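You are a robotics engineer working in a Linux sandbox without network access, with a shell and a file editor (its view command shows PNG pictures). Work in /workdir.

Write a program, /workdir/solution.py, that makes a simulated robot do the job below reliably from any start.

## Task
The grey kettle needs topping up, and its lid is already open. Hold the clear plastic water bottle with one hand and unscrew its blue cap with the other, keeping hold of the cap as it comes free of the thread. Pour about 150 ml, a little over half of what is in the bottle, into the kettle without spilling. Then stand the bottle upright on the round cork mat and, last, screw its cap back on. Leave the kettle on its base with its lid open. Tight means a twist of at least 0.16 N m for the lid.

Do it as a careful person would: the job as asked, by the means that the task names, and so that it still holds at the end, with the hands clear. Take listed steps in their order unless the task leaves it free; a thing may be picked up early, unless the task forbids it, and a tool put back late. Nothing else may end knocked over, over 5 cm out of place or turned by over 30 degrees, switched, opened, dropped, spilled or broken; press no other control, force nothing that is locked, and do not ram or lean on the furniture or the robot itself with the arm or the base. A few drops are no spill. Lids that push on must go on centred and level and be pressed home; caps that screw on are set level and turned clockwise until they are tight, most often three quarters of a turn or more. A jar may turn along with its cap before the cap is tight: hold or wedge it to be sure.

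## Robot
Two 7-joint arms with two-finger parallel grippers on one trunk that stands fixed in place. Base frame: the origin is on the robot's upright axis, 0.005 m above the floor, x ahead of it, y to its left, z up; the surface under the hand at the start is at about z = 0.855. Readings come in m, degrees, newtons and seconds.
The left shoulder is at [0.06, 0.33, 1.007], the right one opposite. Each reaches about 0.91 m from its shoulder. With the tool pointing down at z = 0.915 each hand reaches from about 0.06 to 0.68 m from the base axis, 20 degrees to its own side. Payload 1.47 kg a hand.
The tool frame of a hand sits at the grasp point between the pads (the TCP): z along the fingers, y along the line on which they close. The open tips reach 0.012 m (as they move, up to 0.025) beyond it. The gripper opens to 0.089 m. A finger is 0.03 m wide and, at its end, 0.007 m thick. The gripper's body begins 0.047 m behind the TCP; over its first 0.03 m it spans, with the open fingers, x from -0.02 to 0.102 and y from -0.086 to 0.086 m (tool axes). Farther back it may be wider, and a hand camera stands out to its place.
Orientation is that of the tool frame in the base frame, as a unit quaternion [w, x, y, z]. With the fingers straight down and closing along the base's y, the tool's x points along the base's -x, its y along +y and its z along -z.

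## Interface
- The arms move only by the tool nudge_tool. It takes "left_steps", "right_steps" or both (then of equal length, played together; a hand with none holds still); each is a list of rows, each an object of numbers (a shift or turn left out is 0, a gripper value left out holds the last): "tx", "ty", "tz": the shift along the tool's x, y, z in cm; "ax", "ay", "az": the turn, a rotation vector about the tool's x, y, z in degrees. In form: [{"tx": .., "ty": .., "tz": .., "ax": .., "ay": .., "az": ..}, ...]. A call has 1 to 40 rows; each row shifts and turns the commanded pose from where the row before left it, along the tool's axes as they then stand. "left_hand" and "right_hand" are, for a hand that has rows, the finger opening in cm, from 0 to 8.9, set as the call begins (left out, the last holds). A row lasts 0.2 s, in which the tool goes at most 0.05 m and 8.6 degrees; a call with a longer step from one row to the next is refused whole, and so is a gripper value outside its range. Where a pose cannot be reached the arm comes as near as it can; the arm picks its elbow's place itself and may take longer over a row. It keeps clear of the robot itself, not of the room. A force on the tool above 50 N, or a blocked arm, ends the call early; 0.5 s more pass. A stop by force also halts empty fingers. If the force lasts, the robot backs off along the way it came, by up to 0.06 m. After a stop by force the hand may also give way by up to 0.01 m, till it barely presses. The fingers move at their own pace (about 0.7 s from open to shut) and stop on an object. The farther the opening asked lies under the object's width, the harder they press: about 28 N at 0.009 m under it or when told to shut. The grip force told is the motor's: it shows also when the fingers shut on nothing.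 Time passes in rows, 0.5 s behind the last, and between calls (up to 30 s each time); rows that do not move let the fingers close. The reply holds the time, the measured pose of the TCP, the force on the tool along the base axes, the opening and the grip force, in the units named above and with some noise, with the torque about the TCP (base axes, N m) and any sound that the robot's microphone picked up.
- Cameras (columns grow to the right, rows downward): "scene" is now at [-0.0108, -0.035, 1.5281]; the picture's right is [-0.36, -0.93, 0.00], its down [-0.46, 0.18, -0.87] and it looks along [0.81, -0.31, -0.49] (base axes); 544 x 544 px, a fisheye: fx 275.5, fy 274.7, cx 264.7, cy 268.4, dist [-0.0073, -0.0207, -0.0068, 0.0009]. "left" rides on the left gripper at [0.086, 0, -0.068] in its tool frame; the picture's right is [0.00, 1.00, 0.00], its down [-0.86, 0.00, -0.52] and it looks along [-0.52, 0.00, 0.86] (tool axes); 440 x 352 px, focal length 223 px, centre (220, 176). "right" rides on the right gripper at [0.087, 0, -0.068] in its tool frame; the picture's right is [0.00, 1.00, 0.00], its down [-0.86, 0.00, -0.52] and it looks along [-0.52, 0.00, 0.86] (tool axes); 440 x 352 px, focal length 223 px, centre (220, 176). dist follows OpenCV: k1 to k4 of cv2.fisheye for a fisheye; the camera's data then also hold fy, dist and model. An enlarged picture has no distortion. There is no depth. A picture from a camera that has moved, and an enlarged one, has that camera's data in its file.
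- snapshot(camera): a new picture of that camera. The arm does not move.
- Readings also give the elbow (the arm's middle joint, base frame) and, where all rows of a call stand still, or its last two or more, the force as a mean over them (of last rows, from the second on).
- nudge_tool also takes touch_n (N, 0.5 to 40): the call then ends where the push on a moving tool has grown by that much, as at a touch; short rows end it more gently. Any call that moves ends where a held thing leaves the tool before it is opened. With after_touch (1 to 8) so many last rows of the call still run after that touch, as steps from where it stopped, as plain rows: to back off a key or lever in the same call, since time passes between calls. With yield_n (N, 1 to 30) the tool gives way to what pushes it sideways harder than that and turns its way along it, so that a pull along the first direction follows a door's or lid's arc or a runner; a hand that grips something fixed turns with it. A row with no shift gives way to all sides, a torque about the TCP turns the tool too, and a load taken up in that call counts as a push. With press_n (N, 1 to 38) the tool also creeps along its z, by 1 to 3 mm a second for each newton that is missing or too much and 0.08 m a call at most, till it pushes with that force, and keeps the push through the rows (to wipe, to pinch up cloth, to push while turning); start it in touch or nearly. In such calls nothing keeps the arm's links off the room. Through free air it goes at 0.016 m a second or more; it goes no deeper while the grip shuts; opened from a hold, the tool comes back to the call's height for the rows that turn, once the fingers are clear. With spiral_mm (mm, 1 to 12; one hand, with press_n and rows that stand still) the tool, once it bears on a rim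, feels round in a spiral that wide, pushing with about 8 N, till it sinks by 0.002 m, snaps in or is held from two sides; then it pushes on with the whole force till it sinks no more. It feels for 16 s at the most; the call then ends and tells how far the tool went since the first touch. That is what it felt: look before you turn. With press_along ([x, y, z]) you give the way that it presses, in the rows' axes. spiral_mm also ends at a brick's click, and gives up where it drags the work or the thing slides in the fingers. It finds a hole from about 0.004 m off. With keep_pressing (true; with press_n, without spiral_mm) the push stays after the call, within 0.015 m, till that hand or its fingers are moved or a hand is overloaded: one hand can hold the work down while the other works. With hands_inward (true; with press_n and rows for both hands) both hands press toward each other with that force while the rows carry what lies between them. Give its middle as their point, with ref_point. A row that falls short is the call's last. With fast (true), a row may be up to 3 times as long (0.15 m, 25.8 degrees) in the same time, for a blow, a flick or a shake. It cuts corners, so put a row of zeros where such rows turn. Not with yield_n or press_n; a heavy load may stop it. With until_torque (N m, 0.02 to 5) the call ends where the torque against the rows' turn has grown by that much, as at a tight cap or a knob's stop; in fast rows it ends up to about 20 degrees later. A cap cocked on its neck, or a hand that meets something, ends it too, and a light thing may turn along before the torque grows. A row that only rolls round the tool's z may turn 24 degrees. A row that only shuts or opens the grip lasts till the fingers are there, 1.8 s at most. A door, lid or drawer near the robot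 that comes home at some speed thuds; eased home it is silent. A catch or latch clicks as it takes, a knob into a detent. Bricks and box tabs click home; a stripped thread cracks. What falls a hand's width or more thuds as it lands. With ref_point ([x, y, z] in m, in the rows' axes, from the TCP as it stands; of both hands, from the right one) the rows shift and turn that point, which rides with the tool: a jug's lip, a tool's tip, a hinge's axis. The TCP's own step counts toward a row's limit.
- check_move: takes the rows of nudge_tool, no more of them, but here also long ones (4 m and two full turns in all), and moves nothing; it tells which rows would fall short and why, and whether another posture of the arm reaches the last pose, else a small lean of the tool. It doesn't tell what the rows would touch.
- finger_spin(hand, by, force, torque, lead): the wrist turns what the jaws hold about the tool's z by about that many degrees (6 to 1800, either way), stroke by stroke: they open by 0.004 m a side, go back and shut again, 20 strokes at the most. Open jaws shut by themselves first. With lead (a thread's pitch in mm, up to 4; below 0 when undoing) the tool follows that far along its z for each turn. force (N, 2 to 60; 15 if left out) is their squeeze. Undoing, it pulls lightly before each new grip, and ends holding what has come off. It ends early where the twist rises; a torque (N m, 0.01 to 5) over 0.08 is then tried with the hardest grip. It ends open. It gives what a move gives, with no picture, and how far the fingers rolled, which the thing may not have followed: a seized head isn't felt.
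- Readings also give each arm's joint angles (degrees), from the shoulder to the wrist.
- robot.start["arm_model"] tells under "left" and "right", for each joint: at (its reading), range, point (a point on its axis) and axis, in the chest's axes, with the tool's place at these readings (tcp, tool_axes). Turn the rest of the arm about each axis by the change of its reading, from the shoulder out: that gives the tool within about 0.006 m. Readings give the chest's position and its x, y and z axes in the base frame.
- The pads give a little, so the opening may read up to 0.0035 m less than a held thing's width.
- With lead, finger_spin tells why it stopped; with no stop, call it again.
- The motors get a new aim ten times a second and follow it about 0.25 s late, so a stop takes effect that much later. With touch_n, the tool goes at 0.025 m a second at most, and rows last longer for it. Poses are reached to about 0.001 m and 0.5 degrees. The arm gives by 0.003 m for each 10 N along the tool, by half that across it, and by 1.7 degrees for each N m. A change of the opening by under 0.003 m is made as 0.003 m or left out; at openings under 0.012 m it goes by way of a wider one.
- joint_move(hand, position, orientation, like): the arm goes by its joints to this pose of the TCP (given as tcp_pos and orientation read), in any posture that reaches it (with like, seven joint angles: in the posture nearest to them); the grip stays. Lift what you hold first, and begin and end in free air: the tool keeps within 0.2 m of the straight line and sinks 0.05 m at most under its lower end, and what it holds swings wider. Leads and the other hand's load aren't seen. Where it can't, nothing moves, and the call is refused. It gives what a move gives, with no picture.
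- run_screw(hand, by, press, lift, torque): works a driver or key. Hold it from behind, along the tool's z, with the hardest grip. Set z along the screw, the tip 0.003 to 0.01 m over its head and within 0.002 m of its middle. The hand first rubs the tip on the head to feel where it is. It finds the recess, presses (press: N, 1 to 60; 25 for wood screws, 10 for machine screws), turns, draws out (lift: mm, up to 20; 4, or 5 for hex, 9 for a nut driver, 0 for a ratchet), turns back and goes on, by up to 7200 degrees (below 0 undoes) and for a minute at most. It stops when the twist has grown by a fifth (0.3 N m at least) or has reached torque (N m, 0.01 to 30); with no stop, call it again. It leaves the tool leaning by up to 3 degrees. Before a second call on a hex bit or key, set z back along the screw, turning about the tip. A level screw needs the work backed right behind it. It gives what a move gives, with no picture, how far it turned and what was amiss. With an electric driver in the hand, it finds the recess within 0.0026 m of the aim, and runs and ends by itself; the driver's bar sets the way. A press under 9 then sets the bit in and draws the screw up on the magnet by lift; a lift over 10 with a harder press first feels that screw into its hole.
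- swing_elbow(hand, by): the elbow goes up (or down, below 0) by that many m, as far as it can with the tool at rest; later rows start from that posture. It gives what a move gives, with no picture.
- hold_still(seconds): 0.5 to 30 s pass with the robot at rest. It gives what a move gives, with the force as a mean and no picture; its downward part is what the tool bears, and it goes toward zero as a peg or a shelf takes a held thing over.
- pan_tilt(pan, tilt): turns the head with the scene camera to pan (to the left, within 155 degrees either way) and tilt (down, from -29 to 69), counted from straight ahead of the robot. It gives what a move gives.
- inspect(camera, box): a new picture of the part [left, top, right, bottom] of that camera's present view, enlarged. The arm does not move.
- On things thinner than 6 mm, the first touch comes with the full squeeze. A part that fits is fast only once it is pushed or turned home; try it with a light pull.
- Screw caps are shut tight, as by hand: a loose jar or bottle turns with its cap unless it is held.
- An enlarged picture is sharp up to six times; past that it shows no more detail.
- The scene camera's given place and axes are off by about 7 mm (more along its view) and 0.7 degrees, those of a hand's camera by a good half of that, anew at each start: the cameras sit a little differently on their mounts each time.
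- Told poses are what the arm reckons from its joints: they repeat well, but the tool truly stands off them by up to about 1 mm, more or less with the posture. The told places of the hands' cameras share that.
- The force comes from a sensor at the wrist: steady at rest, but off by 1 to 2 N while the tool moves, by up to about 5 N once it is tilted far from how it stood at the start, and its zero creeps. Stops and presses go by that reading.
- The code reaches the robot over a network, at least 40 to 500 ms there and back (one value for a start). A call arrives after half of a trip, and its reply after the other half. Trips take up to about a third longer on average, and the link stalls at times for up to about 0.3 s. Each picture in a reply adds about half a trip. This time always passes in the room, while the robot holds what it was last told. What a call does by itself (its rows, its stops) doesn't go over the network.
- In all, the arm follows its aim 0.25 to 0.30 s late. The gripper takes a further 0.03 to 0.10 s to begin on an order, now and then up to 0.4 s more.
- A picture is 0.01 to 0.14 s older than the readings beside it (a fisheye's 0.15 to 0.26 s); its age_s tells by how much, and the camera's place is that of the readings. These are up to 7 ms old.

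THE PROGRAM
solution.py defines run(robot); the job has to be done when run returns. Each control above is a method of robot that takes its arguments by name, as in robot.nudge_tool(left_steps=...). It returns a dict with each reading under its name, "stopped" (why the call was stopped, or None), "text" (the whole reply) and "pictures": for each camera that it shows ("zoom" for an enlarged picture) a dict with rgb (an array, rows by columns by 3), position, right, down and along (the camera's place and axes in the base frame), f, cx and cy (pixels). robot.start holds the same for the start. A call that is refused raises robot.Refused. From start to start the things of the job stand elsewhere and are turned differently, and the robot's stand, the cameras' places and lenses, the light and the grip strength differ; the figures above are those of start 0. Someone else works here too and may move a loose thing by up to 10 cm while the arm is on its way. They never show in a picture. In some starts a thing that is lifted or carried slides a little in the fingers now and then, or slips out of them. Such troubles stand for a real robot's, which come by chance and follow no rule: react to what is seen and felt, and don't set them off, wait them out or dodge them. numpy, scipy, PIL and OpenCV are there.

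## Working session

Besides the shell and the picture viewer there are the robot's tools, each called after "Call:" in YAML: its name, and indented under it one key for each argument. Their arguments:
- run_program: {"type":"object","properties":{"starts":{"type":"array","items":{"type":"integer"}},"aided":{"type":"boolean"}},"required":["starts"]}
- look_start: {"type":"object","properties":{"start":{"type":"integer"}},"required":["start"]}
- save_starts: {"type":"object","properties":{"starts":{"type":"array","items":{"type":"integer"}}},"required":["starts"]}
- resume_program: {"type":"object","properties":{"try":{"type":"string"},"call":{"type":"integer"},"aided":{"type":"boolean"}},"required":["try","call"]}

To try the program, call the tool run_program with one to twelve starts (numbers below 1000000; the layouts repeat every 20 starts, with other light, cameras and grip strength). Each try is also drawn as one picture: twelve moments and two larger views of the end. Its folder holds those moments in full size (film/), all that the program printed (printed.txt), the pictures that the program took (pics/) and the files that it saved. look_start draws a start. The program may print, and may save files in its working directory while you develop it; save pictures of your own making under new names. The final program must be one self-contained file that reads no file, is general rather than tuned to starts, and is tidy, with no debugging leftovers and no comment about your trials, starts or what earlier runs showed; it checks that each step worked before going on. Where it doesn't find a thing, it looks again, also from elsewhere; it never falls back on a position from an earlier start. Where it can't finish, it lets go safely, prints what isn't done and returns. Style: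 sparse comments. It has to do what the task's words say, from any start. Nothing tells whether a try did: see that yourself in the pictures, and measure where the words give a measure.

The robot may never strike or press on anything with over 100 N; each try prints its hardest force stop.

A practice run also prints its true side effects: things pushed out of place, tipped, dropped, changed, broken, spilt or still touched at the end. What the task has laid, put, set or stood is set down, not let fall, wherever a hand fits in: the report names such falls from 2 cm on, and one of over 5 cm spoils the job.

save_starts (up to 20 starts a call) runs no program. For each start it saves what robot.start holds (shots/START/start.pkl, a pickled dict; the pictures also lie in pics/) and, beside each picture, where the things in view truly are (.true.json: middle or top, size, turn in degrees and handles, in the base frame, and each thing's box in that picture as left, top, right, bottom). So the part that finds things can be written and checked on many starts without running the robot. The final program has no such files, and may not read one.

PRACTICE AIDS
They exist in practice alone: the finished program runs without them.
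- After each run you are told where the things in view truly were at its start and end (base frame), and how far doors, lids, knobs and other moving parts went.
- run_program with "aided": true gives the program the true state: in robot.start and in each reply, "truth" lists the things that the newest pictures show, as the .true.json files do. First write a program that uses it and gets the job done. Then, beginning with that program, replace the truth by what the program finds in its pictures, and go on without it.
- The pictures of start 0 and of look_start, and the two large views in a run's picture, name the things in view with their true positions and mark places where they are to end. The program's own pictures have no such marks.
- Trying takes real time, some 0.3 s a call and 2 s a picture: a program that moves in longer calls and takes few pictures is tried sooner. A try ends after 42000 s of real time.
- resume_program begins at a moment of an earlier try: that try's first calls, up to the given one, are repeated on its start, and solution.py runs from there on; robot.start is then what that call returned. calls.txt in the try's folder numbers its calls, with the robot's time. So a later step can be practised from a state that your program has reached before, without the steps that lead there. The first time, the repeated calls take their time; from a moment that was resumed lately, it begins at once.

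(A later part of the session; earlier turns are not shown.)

```bash
cd /workdir && cat build.py dev/harness.py dev/level.py dev/mock.py dev/p2.py; ls runs | tail -20
```

```text
"""python3 build.py final | dev [KEY=VALUE ...] [extra.py ...]"""
import sys,glob
src=''.join(open(f).read() for f in sorted(glob.glob('/workdir/src/*.py')))
if sys.argv[1]=='final':
    src=''.join(l for l in src.splitlines(True) if '#DEV' not in l)
else:
    src+=open('/workdir/dev/harness.py').read()+'\nSTOP=None; DRY=False\n'
    for a in sys.argv[2:]: src+=(open(a).read() if a.endswith('.py') else a)+'\n'
open('/workdir/solution.py','w').write(src); compile(src,'solution.py','exec')


# ---- dev harness
import time as _time, traceback as _tb
np.set_printoptions(precision=4, suppress=True, linewidth=200)
_LOG = open('log.txt', 'w')
def note(*a): print('  *', *[round(float(x), 4) if isinstance(x, (float, np.floating)) else x for x in a], file=_LOG, flush=True)
class _Spy:
    def __init__(s, robot):
        s.r = robot; s.start = robot.start; s.Refused = robot.Refused; s.n = 0; s.th = {}; s.truth(robot.start)
    def truth(s, r):
        for t in r.get('truth', []):
            if t['name'] in ('large water bottle', 'lid', 'cork trivet', 'kettle base'):
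                v = (t.get('centre'), t.get('yaw'), t.get('tilt'))
                if s.th.get(t['name']) != v: print('      T', t['name'], *v, file=_LOG)
                s.th[t['name']] = v
    def __getattr__(s, name):
        def call(**kw):
            w = _time.time(); s.n += 1
            try: r = getattr(s.r, name)(**kw)
            except s.Refused as e:
                print(s.n, name, 'REFUSED', e, file=_LOG, flush=True); raise
            hands = [h for h in ('left', 'right') if h + '_steps' in kw or kw.get('hand') == h] or (['right'] if name == 'hold_still' else [])
            arg = {k: (len(v) if k.endswith('steps') else v) for k, v in kw.items() if k not in ('position', 'orientation', 'like', 'hand', 'press_along', 'box')}
            out = [s.n, name[:6], ' '.join('%s=%s' % (k.replace('_steps', ''), round(v, 2) if isinstance(v, float) else v) for k, v in arg.items()), 't', r.get('time_s'), 'w%.0f' % (_time.time() - w)]
            for h in hands:
                if h + '_contact_force' in r:
                    out += [r[h + '_tcp_pos'], 'F', r.get(h + '_mean force') or r[h + '_contact_force'], 'M', r[h + '_moment'], 'o', r[h + '_opening'], 'q', [round(v) for v in r[h + '_joint angles']]]
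            ex = [l for l in r['text'].split('\n') if not l.startswith(('left_', 'right_', 'time_s', 'chest', 'head', 'left joints', 'right joints')) and 'of its own' not in l]
            print(*out, *(['!!', ex] if ex else []), file=_LOG); s.truth(r); _LOG.flush()
            return r
        return call
_run = run
def run(robot):
    global SPY
    SPY = _Spy(robot)
    try: _run(SPY)
    except Exception: note(_tb.format_exc()); print(_tb.format_exc()[-400:])
# level pictures (and optional weighing) before and after
WEIGH=0
def _level(job,tag):
    import pickle
    r=job.right; g=r.aim
    r.grip(WIDE_OPEN); r.move(shifted(g,0,0.045),shifted(g,-0.02,0.06))
    foot=g.p-GRIP_HEIGHT*UP
    pic=job.close_up(foot+0.05*UP,0.06,r); pickle.dump((pic,foot,r.pose.R),open('level_%s.pkl'%tag,'wb'))
    r.move(shifted(g,0,0.045),g)
    ws=[]
    def two():
        a=job.weigh()[1]; r.move(Pose(r.aim.p,r.aim.R@turn(EX,1.0)),r.aim); return (a+job.weigh()[1])/2
    if WEIGH:
        tare=two()
        for i in range(WEIGH):
            r.grip(0.056); r.move(shifted(g,0.007)); w=two(); r.move(shifted(g,0.001),step=0.002); r.grip(0.08); r.move(g); t2=two(); ws.append(w-(tare+t2)/2); tare=t2
        note('WEIGHED',tag,np.round(ws),np.mean(ws))
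    r.grip(0.056)
_tb_=Job.take_bottle; _sm_=Job.stand_on_mat
def _take(self): _tb_(self); _level(self,'a')
def _stand(self): _sm_(self); _level(self,'b')
Job.take_bottle=_take; Job.stand_on_mat=_stand
import pickle,glob,json,sys,time
src=''.join(open(f).read() for f in sorted(glob.glob('/workdir/src/*.py')))
exec(src)
np.set_printoptions(precision=2,suppress=True,linewidth=200)
NOTES=[]
def note(*a): NOTES.append(a)
STOP=None; DRY=True
def layout(n):
    T={}
    for f in glob.glob(f'/workdir/shots/{n}/**/*.true.json',recursive=True):
        d=json.load(open(f)); d=d if isinstance(d,list) else d.get('things',d)
        for t in d: T[t['name']]=t
    z0=T['large water bottle']['foot_top_z'][0]
    return z0,at_height(T['large water bottle']['centre'],z0+CAP_TOP),at_height(T['kettle']['centre'],z0+KETTLE_HEIGHT)+.031*EY,at_height(T['cork trivet']['centre'],z0+.012)
class Fake:
    class Refused(Exception): pass
    def __init__(s,n): s.start=pickle.load(open(f'/workdir/shots/{n}/start.pkl','rb')); s.qs={'left':[],'right':[]}
    def put(s,h,pose,q):
        s.qs[h].append(q)
        return {h+'_tcp_pos':pose.p,h+'_orientation':np.roll(Rotation.from_matrix(pose.R).as_quat(),1),h+'_joint angles':q,'stopped':None}
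    def joint_move(s,hand,position,orientation,like): return s.put(hand,Pose(np.array(position),Rotation.from_quat(np.roll(orientation,-1)).as_matrix()),np.array(like))
    def nudge_tool(s,**kw):
        h='left' if 'left_steps' in kw else 'right'; arm=getattr(s.job,h); p,R=arm.pose; q=arm.read('joint angles')
        for r in kw[h+'_steps']:
            t=np.array([r['tx'],r['ty'],r['tz']])/100; a=np.array([r['ax'],r['ay'],r['az']])
            assert np.linalg.norm(t)<=.05 and (np.linalg.norm(a)<=8.6 or (np.abs(a[:2]).max()<1e-4 and abs(a[2])<=24)),r
            p=p+R@t; R=R@Rotation.from_rotvec(a,degrees=True).as_matrix(); q=arm.solve(Pose(p,R),q)[0]; s.qs[h].append(q)
        return s.put(h,Pose(p,R),q)
def make(n):
    f=Fake(n); j=f.job=Job(f); j.counter,j.top,j.kettle,j.mat=layout(n)
    j.find_kettle=j.find_mat=lambda:None
    return f,j
exec(open('/workdir/dev/mock.py').read())
def trial(n,dtop=0,dmat=0,verbose=True):
    f,j=make(n); NOTES.clear(); T=j.top+dtop; j.mat=j.mat+dmat; t=time.time()
    j.find_bottle=lambda:T; j.glance_at_top=lambda g:g; j.close_up=lambda *a,**k:None
    def sight(arm,poses,guess,**k):
        for p in poses: arm.travel(p)
        return guess
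    j.sight=sight
    for a in(j.left,j.right):
        a.holds=lambda w:True
    strokes=[0]
    def lfeel(up,force,step=0):
        if up<-.02: j.left.move(shifted(j.left.aim,-.028+.013*np.cos(np.radians(j.lean))+.016*np.tan(np.radians(j.lean))))
        return up<0
    j.left.feel=lfeel
    def rfeel(up,force,step=0): j.right.move(Pose(at_height(j.right.aim.p,j.counter+.112),j.right.aim.R)); return True
    j.right.feel=rfeel
    j.dose=lambda yaw:j.right.travel(j.tilting(yaw,68,96)) or 96; j.has_slid=lambda:False; j.look=lambda:None; j.head_camera=f.start['pictures']['scene']; globals().update(find_kettle=lambda *a:None,find_mat=lambda *a:None)
    j.left.swing_to(LEFT_REST, [-20, -20, 0, 85, 0, 115, 110]); j.right.swing_to(RIGHT_REST, [-20, -20, 0, 85, 0, 115, -140])
    res='ok'
    try:
        for s in (j.take_bottle,j.uncap,j.pour,j.stand_on_mat,j.recap): s()
    except Failed as e: res='FAIL %s %s'%(s.__name__,e)
    out=[]
    for a in NOTES:
        if a[0]=='plan grip': out.append('grip %.0f/%.2f'%a[1:])
        if a[0]=='plan pour': out.append('pour %.0f/%.2f'%a[1:])
        if a[0]=='mat': out.append('mat %.0f,%.2f/%.2f'%(*a[3],a[4]))
        if a[0]=='span': out.append('span %.0f L%.0f'%a[1:])
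    Q=np.array(f.qs['left']); lim=j.left.limits
    print(n,T[:2],j.mat[:2],*out,'Lmargin %.0f'%np.min([Q-lim[0],lim[1]-Q]),res,'%.1fs'%(time.time()-t))
if __name__=='__main__':
    for n in range(20):
        if n!=9: trial(n)
013_start1
013_start4
014_start1
014_start4
015_start1
015_start4
016_start4
016_start7
017_start0
017_start42
017_start43
017_start45
017_start46
017_start48
017_start52
017_start53
017_start54
017_start56
017_start58
017_start7
```

```bash
cd /workdir && for d in runs/017_start*; do echo "== $d"; grep -E '^\s*\*' $d/log.txt | grep -vE 'fit_top' | cut -c1-130 | grep -E 'hold|SLID|tight|seated|plan|span|set down' | tr '\n' ';' | sed 's/  */ /g'; echo; done
```

```text
== runs/017_start0
 * ===== take hold of the bottle; * plan grip 57.2458 0.4058; * span 75.0 14.0; * plan pour 36 0.4798; * hold [ 0.0014 0. -0.0008] ; * hold [-0.003 0. -0.0038] ; * hold [-0.0016 0. 0.0011] ; * hold [-0.0008 0. -0.0047] ; * mat [0.4067 0.1944 0.8657] plan (np.float64(92.532119793423), 0.0) 0.6515; * hold [-0.0035 0. -0.0085] ; * hold [-0.0074 -0. -0.0092] SLID; * hold [-0.0084 -0. -0.0091] ; * hold [-0.0089 -0. -0.0056] ; * set down 0.1078 [ 0.1461 -0. -0.0092]; * hold [-0.0022 0. 0.0065] ; * hold [-0.002 0. 0.0061] ; * hold [-0.0021 -0. 0.0057] ; * hold [-0.003 0. 0.0067] ; * set down 0.1014 [0.1535 0. 0. ]; * span 75.0 14.0; * seated [ 0.0007 -0.0012 0.0097]; * tight [-0.0011 -0.0013 0.0011];
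== runs/017_start42
 * ===== take hold of the bottle; * plan grip 63.1208 0.3301; * span 155.0 0.0; * plan pour 54 0.479; * hold [ 0.0015 -0. -0.0003] ; * hold [ 0. -0. 0.0019] ; * hold [-0.0007 -0. 0.0025] ; * hold [-0.0006 0. 0.0019] ; * hold [-0.0007 0. 0.0017] ; * mat [0.3376 0.1126 0.8731] plan (np.float64(81.91569383158176), 0.0) 0.6145; * hold [ 0.0026 -0. -0.0008] ; * hold [ 0.0008 0. -0.0043] ; * hold [ 0.0017 -0. -0.0046] ; * hold [-0.0001 0. -0.0015] ; * set down 0.1057 [0.1535 0. 0. ]; * span 155.0 0.0; * seated [ 0.0003 -0.0008 0.0033]; * tight [ 0.0005 0.0002 -0.0003];
== runs/017_start43
 * ===== take hold of the bottle; * plan grip 63.6513 0.5177; * span 75.0 14.0;
== runs/017_start45
 * ===== take hold of the bottle; * plan grip 57.8589 0.4745; * span 155.0 0.0; * plan pour 48 0.6541; * hold [ 0.0021 -0. -0.0004] ; * hold [ 0.0012 -0. -0.0003] ; * hold [ 0.0027 -0. -0.0008] ; * hold [ 0.0009 -0. 0.0004] ; * mat [0.5514 0.2308 0.8657] plan (np.float64(72.76002534334168), 0.0) 0.6704; * hold [ 0.0019 0. -0.0012] ; * hold [ 0.0016 0. -0.0016] ; * hold [ 0.0025 0. -0.0026] ; * hold [ 0.0021 -0. -0.0019] ; * set down 0.1001 [0.1535 0. 0. ]; * span 155.0 0.0; * seated [0.0003 0.0001 0.0089]; * tight [-0.0004 0.0002 -0.0003];
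== runs/017_start46
 * ===== take hold of the bottle; * plan grip 79.9085 0.97; * span 155.0 0.0; * plan pour 60 0.717; * hold [ 0.0006 -0. -0.0008] ; * hold [ 0.0007 -0. -0.0016] ; * hold [ 0.0011 0. -0.0025] ; * hold [ 0.0031 0. -0.0017] ; * hold [ 0.0012 0. -0.0027] ; * mat [0.3949 0.0858 0.8667] plan (np.float64(75.15873870455435), 0.0) 0.7642; * hold [-0.0005 -0. -0.0019] ; * hold [-0.0008 -0. -0.002 ] ; * hold [-0.0007 -0. -0.0019] ; * hold [-0.0015 -0. -0.0014] ; * set down 0.1009 [0.1535 0. 0. ]; * span 155.0 0.0; * seated [-0.0004 0.0001 0.004 ]; * tight [-0.0005 0.0002 0.001 ];
== runs/017_start48
 * ===== take hold of the bottle; * plan grip 86.8888 0.91; * span 155.0 0.0; * plan pour 60 0.717; * hold [-0. -0. 0.0009] ; * hold [ 0.0061 0. -0.0031] ; * hold [ 0.0063 0. -0.0038] ; * hold [ 0.0118 -0. -0.0022] SLID; * hold [ 0.0063 -0. -0.0038] ; * mat [0.5213 0.4401 0.8691] plan (np.float64(83.08089685457841), 0.0) 0.7033; * hold [ 0.0024 -0. 0.0071] SLID; * hold [0.0024 0. 0.0076] ; * hold [ 0.0031 -0. 0.0079] ; * set down 0.0983 [ 0.1559 -0. 0.0071]; * hold [ 0.0009 -0. 0.0023] ; * hold [-0.0003 0. 0.0068] ; * hold [-0.0005 -0. 0.006 ] ; * hold [-0.0009 0. 0.0062] ; * set down 0.1008 [0.1535 0. 0. ]; * span 155.0 0.0; * seated [-0. 0.0004 0.0032]; * tight [-0.0009 -0.0001 0.0003];
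== runs/017_start52
 * ===== take hold of the bottle; * plan grip 64.2284 0.359; * span 75.0 14.0; * plan pour 54 0.5304; * hold [ 0.0021 -0. -0.0005] ; * hold [-0.0008 -0. -0.0022] ; * hold [ 0.004 0. -0.0039] ; * hold [ 0.0005 0. -0.0027] ; * mat [0.4101 0.3535 0.874 ] plan (np.float64(98.89178730259904), 0.0) 0.7042; * hold [ 0.0032 -0. 0.0023] ; * hold [ 0.0054 -0. 0.0043] ; * hold [ 0.0058 -0. 0.0042] ; * hold [ 0.0069 -0. 0.0038] ; * set down 0.0994 [0.1535 0. 0. ]; * span 75.0 14.0; * seated [-0.0006 0.001 0.0044]; * tight [ 0.0007 -0.001 -0.0038];
== runs/017_start53
 * ===== take hold of the bottle; * plan grip 84.5895 1.0; * span 155.0 0.0; * plan pour 66 0.6437; * hold [ 0.0019 0. -0.0009] ; * hold [ 0.0021 0. -0.0033] ; * hold [ 0.0007 0. -0.0051] ; * hold [ 0.0029 0. -0.0053] ; * hold [ 0.0012 -0. -0.0051] ; * mat [0.4651 0.1806 0.8774] plan (np.float64(87.5653249694775), 0.0) 0.6533; * hold [ 0.0018 -0. -0.0035] ; * hold [ 0.0029 -0. -0.002 ] ; * hold [ 0.002 -0. -0.0027] ; * hold [ 0.0023 0. -0.0016] ; * set down 0.1014 [0.1535 0. 0. ];
== runs/017_start54
 * ===== take hold of the bottle; * plan grip 60.2413 0.6852; * span 75.0 14.0; * plan pour 60 0.717; * hold [-0.0001 0. 0.0018] ; * hold [-0. 0. 0.0021] ; * hold [-0.0004 -0. 0.0026] ; * hold [-0.0004 -0. 0.0017] ; * mat [0.6053 0.1944 0.8759] plan (np.float64(67.8723353838207), 0.0) 0.5558; * hold [-0.0012 -0. -0.0008] ; * hold [-0.0017 0. -0.0017] ; * hold [-0.0016 -0. -0.0024] ; * hold [-0.0006 0. -0.0042] ; * set down 0.1009 [0.1535 0. 0. ]; * span 75.0 14.0; * seated [ 0.0002 -0.0003 0.0027]; * tight [ 0.0002 -0.0004 -0.0007];
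== runs/017_start56
 * ===== take hold of the bottle; * plan grip 101.0664 0.91; * span 155.0 0.0; * plan pour 60 0.717; * hold [ 0.0022 -0. 0.0013] ; * hold [0.0031 0. 0.0008] ; * hold [0.0038 0. 0.0011] ; * hold [ 0.0067 -0. 0.0007] ; * hold [ 0.0032 -0. -0.0009] ; * mat [0.4804 0.2483 0.8788] plan (np.float64(83.98424801231191), 0.0) 0.7342; * hold [ 0.0051 -0. -0.0007] ; * hold [ 0.0066 -0. 0.0001] ; * hold [ 0.0065 -0. -0.0003] ; * hold [ 0.0055 -0. 0.0018] ; * set down 0.1016 [0.1535 0. 0. ]; * span 155.0 0.0; * seated [ 0. -0.0003 0.0028]; * tight [-0.0003 -0.0002 -0.0003];
== runs/017_start58
 * ===== take hold of the bottle; * plan grip 91.266 0.85; * span 155.0 0.0; * plan pour 66 0.6437; * hold [ 0.0015 -0. 0.0014] ; * hold [ 0.0007 -0. 0.0014] ; * hold [0.0007 0. 0.0008] ; * hold [-0.0006 0. -0.0003] ; * mat [0.5503 0.143 0.8796] plan (np.float64(67.99076101635328), 0.0) 0.4819; * hold [ 0.0013 -0. -0.0026] ; * hold [ 0.0027 -0. -0.004 ] ; * hold [ 0.0028 -0. -0.0038] ; * hold [ 0.0009 -0. -0.0015] ; * set down 0.0997 [0.1535 0. 0. ]; * span 155.0 0.0; * seated [0.0001 0.0002 0.0026]; * tight [-0.0004 -0.0001 -0.0003];
== runs/017_start7
 * ===== take hold of the bottle; * plan grip 86.3498 0.9153; * span 155.0 0.0; * plan pour 66 0.6437; * hold [0.0008 0. 0.0008] ; * hold [-0.003 -0. 0.0035] ; * hold [-0.0026 -0. 0.0039] ; * hold [-0.0046 0. 0.0038] ; * hold [-0.0024 -0. 0.0038] ; * mat [0.4183 0.2903 0.877 ] plan (np.float64(89.98900448600921), 0.0) 0.7342; * hold [ 0.0004 -0. -0.002 ] ; * hold [ 0.001 0. -0.0053] ; * hold [ 0.0014 0. -0.0054] ; * hold [ 0.0006 0. -0.0052] ; * set down 0.099 [0.1535 0. 0. ]; * span 155.0 0.0; * seated [-0.0007 -0.0002 0.0038]; * tight [-0.0002 -0.0006 -0.0002];
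```

```bash
cd /workdir && grep -E '^\s*\*|  T ' runs/017_start43/log.txt | cut -c1-160; echo; tail -32 runs/017_start53/log.txt | cut -c1-330
```

```text
      T large water bottle [0.602, 0.124, 0.982] 127.0 0
      T cork trivet [0.541, 0.344, 0.863] 161.0 0
      T lid [0.602, 0.124, 1.104] 127.0 0
  * ===== find the things
  * find_kettle [ 0.5781 -0.2383  1.071 ] 3.5017
  * find_kettle [ 0.5774 -0.2413  1.071 ] 3.4772
  * find_mat [0.5469 0.3383 0.872 ] 0.7208
  * find_beaker [0.8497 0.1192 0.98  ] 1.1804
  * ===== take hold of the bottle
  * fit_top [0.6019 0.1216 1.1161] [0.71 0.19]
  * plan grip 63.6513 0.5177
  * fit_top [0.6008 0.1294 1.1082] [0.71]
      T kettle base [0.564, -0.238, 0.868] -96.0 0
  * fit_top [0.6018 0.1289 1.1096] [0.64]
  * fit_top [0.6034 0.1289 1.1086] [0.63]
  * sight right top [0.6013 0.1238 1.1093] bias [-0.0009 -0.0019  0.005 ] res 0.0003
  * fit_top [0.6012 0.1214 1.1162] [0.71 0.22]
  * again [0.6055 0.1222 1.1135] [0.606  0.1225 1.1135]
  * fit_top [0.6013 0.1213 1.1162] [0.72 0.19]
  * again [0.6055 0.1222 1.1135] [0.606  0.1225 1.1135]
      T large water bottle [0.603, 0.124, 0.982] 126.0 0
      T lid [0.604, 0.124, 1.104] 126.0 0
  * ===== unscrew the cap
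  * span 75.0 14.0
  * fit_top [0.6028 0.1202 1.1159] [0.8]
  * fit_top [0.5994 0.1238 1.1123] [0.75]
  * sight left top [0.6028 0.1242 1.1093] bias [-0.0006  0.0033 -0.0001] res 0.0
  * felt [0.6028 0.1242 1.1099]
      T lid [0.603, 0.124, 1.104] 126.0 0
      T large water bottle [0.603, 0.124, 0.982] 127.0 0
      T lid [0.603, 0.124, 1.104] 134.0 0
      T large water bottle [0.603, 0.125, 0.982] 126.0 0
      T lid [0.602, 0.126, 1.106] -84.0 1
      T large water bottle [0.604, 0.124, 0.982] 126.0 1
      T lid [0.603, 0.125, 1.106] -84.0 1
      T lid [0.602, 0.125, 1.106] -83.0 1
      T large water bottle [0.603, 0.124, 0.982] 126.0 1
      T lid [0.603, 0.125, 1.106] -83.0 1
      T large water bottle [0.603, 0.124, 0.982] 126.0 0
      T lid [0.603, 0.125, 1.106] -76.0 0
      T lid [0.602, 0.123, 1.108] 66.0 1
      T lid [0.601, 0.122, 1.121] 66.0 1
      T lid [0.601, 0.122, 1.145] 66.0 1
      T lid [0.327, 0.419, 1.288] 26.0 2
  * ===== pour the water
      T lid [0.327, 0.42, 1.288] 26.0 2
  * find_kettle [ 0.5539 -0.1112  1.0674] 1.823
      T lid [0.327, 0.419, 1.288] 26.0 2
  * find_kettle [ 0.5549 -0.1127  1.0674] 1.6109
  * find_kettle [ 0.5492 -0.0392  1.0674] 1.9615
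  * find_kettle [ 0.5484 -0.0392  1.0674] 1.7876
  * kettle [ 0.5484 -0.0392  1.0674]

52 nudge_ right=12 t 84.2 w13 [0.4463, 0.0297, 1.004] F [-0.4, -0.1, -4.1] M [0.01, 0.01, -0.06] o 0.0664 q [-45, 3, 68, 142, 118, 68, -150]
      T large water bottle [0.446, 0.03, 1.029] -140.0 0
53 inspec camera=scene t None w2
      T large water bottle [0.446, 0.03, 1.028] -140.0 0
  * fit_top [0.4317 0.0259 1.1695] [0.8  0.8  0.16 0.06]
  * hold [ 0.0018 -0.     -0.0035] 
54 snapsh camera=scene t None w3 !! ['taken']
  * find_mat [0.4651 0.1806 0.8774] 0.8083
55 nudge_ right=9 t 87.5 w10 [0.4649, 0.1813, 1.003] F [-0.5, -0.4, -4.3] M [0.04, 0.01, -0.07] o 0.0664 q [-13, 35, 59, 115, 110, 42, -155]
      T large water bottle [0.465, 0.181, 1.028] -131.0 0
56 inspec camera=scene t None w2
  * fit_top [0.4394 0.1697 1.1784] [0.73 0.73 0.23 0.1 ]
  * hold [ 0.0029 -0.     -0.002 ] 
57 snapsh camera=scene t None w3 !! ['taken']
  * find_mat [0.464  0.1806 0.8774] 0.5561
58 nudge_ touch_n=2.5 right=16 t 91.1 w11 [0.4649, 0.1806, 0.979] F [-0.5, -0.4, -3.6] M [0.02, 0.02, -0.06] o 0.0652 q [-11, 38, 57, 115, 110, 43, -158] !! ["stopped in row 11 (right hand): the force on the tool changed by as much as was asked; the commanded pose now lies on the row's line, as far along as the tool got"]
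      T large water bottle [0.465, 0.18, 1.003] -136.0 0
59 inspec camera=scene t None w3
  * fit_top [0.4356 0.167  1.1578] [0.68 0.68 0.24 0.22 0.1 ]
  * hold [ 0.002  -0.     -0.0027] 
60 nudge_ right_hand=8.9 right=1 t 92.9 w6 [0.4638, 0.1807, 0.9788] F [-0.51, -0.11, -1.13] M [0.04, 0.0, -0.09] o 0.0888 q [-11, 38, 57, 115, 110, 43, -158]
      T large water bottle [0.465, 0.181, 1.003] -137.0 0
61 inspec camera=scene t None w2
  * fit_top [0.4379 0.1694 1.1553] [0.71 0.71 0.27 0.25 0.1 ]
  * hold [ 0.0023  0.     -0.0016] 
  * set down 0.1014 [0.1535 0.     0.    ]
62 nudge_ right=1 t 94.2 w4 [0.4641, 0.1807, 0.9777] F [-0.6, -0.3, -0.2] M [0.04, 0.01, -0.09] o 0.0888 q [-11, 38, 57, 115, 110, 43, -159]
63 nudge_ right=1 t 95.2 w4 [0.4649, 0.1809, 0.9768] F [-0.6, -0.1, -0.1] M [0.01, 0.01, -0.09] o 0.0888 q [-11, 38, 57, 114, 110, 43, -158]
64 nudge_ right_hand=5.6 right=1 t 96.6 w5 [0.4649, 0.1807, 0.9769] F [-0.72, -0.28, 0.12] M [0.04, 0.05, -0.09] o 0.0652 q [-11, 38, 57, 114, 110, 43, -159]
  * ===== screw the cap back on
65 nudge_ left=10 t 98.3 w7 [0.3945, 0.3052, 1.2445] F [-0.1, -0.1, 0.2] M [0.01, 0.0, 0.0] o 0.0199 q [14, -17, -7, 87, -3, 110, 3] !! ['heard: thud, thud', 'stopped in row 5 (left hand): the held thing left the tool; the commanded pose is now the measured one']
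      T lid [0.441, 0.302, 0.876] 56.0 165
```

```bash
cd /workdir && for s in 48 52; do echo == $s; sed -n '/screw the cap back/,$p' runs/017_start$s/log.txt | cut -c1-330 | grep -v inspec; done
```

```text
== 48
  * ===== screw the cap back on
74 nudge_ left=8 t 116.6 w9 [0.5206, 0.4402, 1.1743] F [-0.1, -0.1, 0.0] M [0.01, -0.01, 0.01] o 0.0312 q [11, 3, -26, 79, 2, 98, -1]
      T lid [0.52, 0.44, 1.156] 173.0 0
  * span 155.0 0.0
75 nudge_ left=5 t 118.4 w7 [0.5202, 0.4394, 1.1741] F [0.0, 0.1, 0.0] M [-0.03, -0.01, 0.0] o 0.0312 q [12, 4, -27, 79, 1, 98, 94]
      T lid [0.52, 0.439, 1.156] -93.0 0
  * fit_top [0.5193 0.4396 1.1262] [0.79]
77 nudge_ left=4 t 120.5 w8 [0.5201, 0.4394, 1.174] F [0.1, 0.0, 0.1] M [0.0, 0.0, 0.01] o 0.0312 q [13, 4, -28, 79, 2, 98, 154]
      T lid [0.52, 0.439, 1.156] -32.0 0
  * fit_top [0.5151 0.4371 1.1303] [0.81]
  * sight left top [0.5212 0.4364 1.1223] bias [ 0.0009 -0.0008  0.    ] res 0.0
79 nudge_ left=2 t 122.1 w5 [0.5198, 0.4373, 1.1488] F [0.0, 0.1, 0.0] M [-0.02, -0.01, 0.02] o 0.0312 q [14, 1, -27, 86, 0, 93, 154]
      T lid [0.52, 0.437, 1.131] -33.0 0
80 nudge_ left=1 t 123.2 w4 [0.5211, 0.4359, 1.1473] F [0.1, 0.1, 0.1] M [-0.02, 0.0, 0.02] o 0.0312 q [14, 1, -27, 86, 0, 93, 155]
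      T lid [0.521, 0.436, 1.129] -33.0 0
81 nudge_ touch_n=8.0 left=6 t 125.2 w9 [0.5211, 0.4368, 1.1375] F [-0.9, 0.3, 0.4] M [0.11, 0.07, 0.02] o 0.0312 q [14, 1, -27, 88, 0, 91, 155]
      T lid [0.521, 0.436, 1.12] -33.0 0
  * seated [-0.      0.0004  0.0032]
82 nudge_ press_n=6.0 until_torque=0.25 left=40 t 134.1 w41 [0.5203, 0.4363, 1.1346] F [-0.9, 0.1, 0.7] M [0.03, 0.19, -0.26] o 0.0312 q [9, 1, -22, 88, 0, 91, -112] !! ['stopped in row 40 (left hand): the torque grew by the amount asked; the commanded pose is now the measured one']
      T large water bottle [0.52, 0.436, 0.995] -39.0 0
      T lid [0.52, 0.436, 1.117] 60.0 0
  * tight [-0.0009 -0.0001  0.0003]
83 nudge_ left_hand=5.0 left=1 t 135.3 w6 [0.5213, 0.4363, 1.1346] F [-0.18, -0.09, 0.24] M [0.02, 0.01, 0.01] o 0.0504 q [9, 1, -22, 89, 0, 91, -111]
      T large water bottle [0.521, 0.436, 0.994] -40.0 0
      T lid [0.521, 0.436, 1.117] 59.0 0
84 nudge_ left=2 t 136.7 w5 [0.5201, 0.4367, 1.1744] F [-0.2, 0.0, 0.1] M [0.0, -0.03, 0.01] o 0.0504 q [8, 3, -23, 79, 1, 98, -112]
      T large water bottle [0.521, 0.436, 0.995] -40.0 0
85 nudge_ left=16 t 140.8 w15 [0.3298, 0.4185, 1.3023] F [-0.2, -0.1, 0.2] M [0.01, -0.02, 0.01] o 0.0504 q [-2, -19, -10, 76, -4, 122, 6]
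86 nudge_ right_hand=8.9 right=1 t 142.2 w4 [0.5212, 0.4403, 0.9688] F [1.41, -0.84, -0.24] M [0.03, -0.01, 0.2] o 0.0888 q [52, 76, 17, 30, 106, 27, -126]
      T large water bottle [0.521, 0.437, 0.994] -40.0 0
      T lid [0.521, 0.437, 1.117] 59.0 0
87 nudge_ right=10 t 145.2 w6 [0.5143, 0.3896, 1.1901] F [1.2, -1.0, -0.1] M [0.01, -0.01, 0.18] o 0.0888 q [46, 47, 18, 50, 92, 23, -106]
== 52
  * ===== screw the cap back on
69 nudge_ left=6 t 99.2 w8 [0.4077, 0.3534, 1.179] F [-0.6, 0.9, -0.1] M [-0.12, -0.1, -0.03] o 0.0312 q [13, -34, -11, 116, -8, 84, 8]
      T lid [0.41, 0.354, 1.165] 53.0 1
  * span 75.0 14.0
70 nudge_ left=2 t 100.2 w4 [0.4078, 0.3527, 1.1787] F [-0.2, 0.8, -0.6] M [-0.11, -0.06, -0.04] o 0.0312 q [9, -33, -6, 115, -9, 84, 22]
      T lid [0.41, 0.353, 1.165] 68.0 1
  * fit_top [0.4048 0.3517 1.1229] [0.58]
72 nudge_ left=8 t 102.7 w10 [0.4097, 0.3505, 1.1786] F [0.1, 0.1, -0.8] M [0.02, 0.0, -0.01] o 0.0312 q [-6, -23, 9, 106, -10, 95, 80]
      T lid [0.41, 0.352, 1.167] 129.0 2
  * fit_top [0.4105 0.3482 1.1206] [0.65 0.21]
  * sight left top [0.4099 0.3554 1.1271] bias [-0.0041  0.0019 -0.001 ] res 0.0
74 nudge_ left=2 t 103.9 w4 [0.4086, 0.3528, 1.1527] F [0.1, 0.1, -0.7] M [0.0, 0.01, -0.02] o 0.0312 q [-6, -25, 9, 112, -10, 91, 81]
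      T lid [0.409, 0.355, 1.141] 129.0 2
75 nudge_ touch_n=8.0 left=6 t 105.7 w7 [0.4088, 0.3536, 1.1431] F [0.1, -0.6, 1.9] M [-0.02, -0.01, -0.02] o 0.0312 q [-6, -26, 9, 114, -10, 89, 81]
      T large water bottle [0.411, 0.355, 1.0] -169.0 0
      T lid [0.409, 0.355, 1.131] 129.0 2
  * seated [-0.0006  0.001   0.0044]
76 nudge_ press_n=6.0 until_torque=0.25 left=22 t 110.8 w26 [0.4088, 0.3579, 1.1365] F [1.0, -1.7, 4.4] M [-0.09, -0.06, 0.02] o 0.0312 q [35, -33, -34, 115, -5, 87, -66]
      T large water bottle [0.41, 0.355, 1.0] -168.0 1
      T lid [0.409, 0.356, 1.125] -21.0 0
77 nudge_ left_hand=5.0 left=1 t 112.2 w6 [0.4089, 0.3577, 1.1365] F [0.21, 0.18, -0.2] M [-0.07, 0.01, -0.01] o 0.05 q [35, -33, -34, 115, -5, 87, -66]
      T large water bottle [0.411, 0.354, 1.0] -168.0 0
      T lid [0.411, 0.354, 1.124] -21.0 0
78 nudge_ left=19 t 116.7 w17 [0.4091, 0.3528, 1.1371] F [0.1, 0.2, -1.0] M [0.0, 0.0, -0.02] o 0.05 q [-8, -26, 10, 115, -9, 88, 80]
      T large water bottle [0.411, 0.355, 1.0] -168.0 0
      T lid [0.41, 0.355, 1.124] -21.0 0
79 nudge_ left_hand=2.0 left=1 t 117.9 w5 [0.4091, 0.3528, 1.1375] F [0.54, -0.02, -0.54] M [0.04, -0.02, 0.02] o 0.0308 q [-8, -26, 10, 115, -9, 88, 80]
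      T large water bottle [0.41, 0.355, 1.0] -168.0 0
      T lid [0.41, 0.355, 1.125] -22.0 0
80 nudge_ press_n=6.0 until_torque=0.25 left=22 t 123.0 w25 [0.4094, 0.357, 1.1355] F [1.3, -0.7, 6.0] M [-0.12, -0.21, 0.03] o 0.0308 q [33, -33, -32, 116, -4, 86, -67]
      T large water bottle [0.411, 0.355, 1.0] -168.0 0
      T lid [0.41, 0.355, 1.123] -172.0 0
81 nudge_ left_hand=5.0 left=1 t 124.7 w7 [0.4094, 0.3568, 1.1355] F [0.0, 0.45, -0.29] M [-0.08, -0.02, -0.01] o 0.05 q [33, -33, -32, 116, -4, 86, -67]
      T large water bottle [0.41, 0.354, 1.0] -168.0 0
82 nudge_ left=19 t 129.1 w17 [0.409, 0.3519, 1.1358] F [0.1, 0.0, -0.4] M [0.02, 0.01, -0.02] o 0.05 q [-12, -26, 13, 116, -8, 88, 79]
      T large water bottle [0.411, 0.355, 1.0] -168.0 0
83 nudge_ left=1 t 129.9 w3 [0.4089, 0.3519, 1.1356] F [0.1, 0.0, -0.5] M [0.02, 0.01, -0.02] o 0.05 q [-12, -26, 13, 116, -8, 88, 79]
84 nudge_ left_hand=2.0 left=1 t 131.2 w5 [0.4092, 0.3521, 1.1359] F [0.51, -0.05, -0.29] M [0.05, -0.01, -0.01] o 0.0312 q [-12, -26, 13, 116, -8, 88, 79]
      T large water bottle [0.41, 0.355, 1.0] -168.0 0
85 nudge_ press_n=6.0 until_torque=0.25 left=22 t 134.6 w14 [0.4077, 0.3546, 1.1349] F [-0.4, 0.8, 0.1] M [-0.18, -0.08, -0.29] o 0.0312 q [9, -36, -10, 125, -5, 76, -2] !! ['stopped in row 13 (left hand): the torque grew by the amount asked; the commanded pose is now the measured one']
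      T large water bottle [0.41, 0.354, 1.0] -168.0 0
      T lid [0.41, 0.354, 1.122] 105.0 0
  * tight [ 0.0007 -0.001  -0.0038]
86 nudge_ left_hand=5.0 left=1 t 135.6 w3 [0.4076, 0.3547, 1.1347] F [-0.29, 0.83, -0.36] M [-0.11, -0.07, -0.04] o 0.05 q [9, -36, -10, 125, -5, 76, -2]
      T large water bottle [0.411, 0.354, 1.0] -169.0 0
      T lid [0.411, 0.354, 1.122] 105.0 0
87 nudge_ left=2 t 136.7 w3 [0.4073, 0.3546, 1.1746] F [-0.3, 0.7, -0.4] M [-0.11, -0.06, -0.03] o 0.05 q [9, -34, -9, 117, -5, 82, -2]
88 nudge_ left=6 t 138.5 w6 [0.3268, 0.4186, 1.301] F [0.0, 0.7, -1.0] M [-0.09, -0.03, -0.04] o 0.05 q [1, -32, -9, 91, -8, 107, 8]
89 nudge_ right_hand=8.9 right=1 t 139.8 w5 [0.4105, 0.353, 0.9734] F [-1.62, -0.32, -1.91] M [0.27, 0.04, -0.22] o 0.0887 q [28, 47, 34, 86, 107, 43, -146]
90 nudge_ right=10 t 142.6 w6 [0.4178, 0.3045, 1.1952] F [-1.9, 0.1, -1.9] M [0.28, 0.04, -0.24] o 0.0887 q [22, 24, 35, 88, 96, 42, -116]
```

```bash
cd /workdir && ls runs/017_start43/pics runs/017_start53/film runs/017_start53; cat sheet.py; cat runs/017_start53/printed.txt
```

```text
runs/017_start43/pics:
000_left.json
000_left.png
000_right.json
000_right.png
000_scene.json
000_scene.png
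005_scene.json
005_scene.png
006_zoom.json
006_zoom.png
007_scene.json
007_scene.png
008_scene.json
008_scene.png
009_zoom.json
009_zoom.png
012_zoom.json
012_zoom.png
014_zoom.json
014_zoom.png
016_zoom.json
016_zoom.png
019_zoom.json
019_zoom.png
021_zoom.json
021_zoom.png
026_zoom.json
026_zoom.png
028_zoom.json
028_zoom.png
052_zoom.json
052_zoom.png
055_scene.json
055_scene.png
056_zoom.json
056_zoom.png
058_scene.json
058_scene.png
059_zoom.json
059_zoom.png

runs/017_start53:
calls.txt
film
film.png
log.txt
pics
printed.txt
solution.py

runs/017_start53/film:
00_0s.png
01_9s.png
02_11s.png
03_22s.png
04_37s.png
05_48s.png
06_55s.png
07_64s.png
08_76s.png
09_85s.png
10_93s.png
11_98s.png
import sys
from PIL import Image, ImageDraw
out=sys.argv[1]; cols=int(sys.argv[2]); fs=sys.argv[3:]
sc=1.0
if fs[0].startswith('s='): sc=float(fs[0][2:]); fs=fs[1:]
ims=[Image.open(f).convert('RGB') for f in fs]
if sc!=1: ims=[i.resize((int(i.width*sc),int(i.height*sc)),Image.LANCZOS) for i in ims]
w=max(i.width for i in ims); h=max(i.height for i in ims)
im=Image.new('RGB',(w*cols,h*((len(ims)+cols-1)//cols)))
for j,i in enumerate(ims):
    im.paste(i,(w*(j%cols),h*(j//cols)))
    ImageDraw.Draw(im).text((w*(j%cols)+2,h*(j//cols)+2),fs[j].replace('runs/','').replace('pics/','').replace('.png',''),fill=(255,255,0))
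im.save(out)
Stopped: the left hand did not arrive: stopped in row 5 (left hand): the held thing left the tool; the commanded pose is now the measured one. Not done: screw the cap back on.
```

```bash
cd /workdir && python3 sheet.py pics/a.png 2 runs/017_start43/pics/005_scene.png runs/017_start43/pics/055_scene.png runs/017_start43/pics/052_zoom.png runs/017_start53/film/11_98s.png
```

```text
(no output)
```

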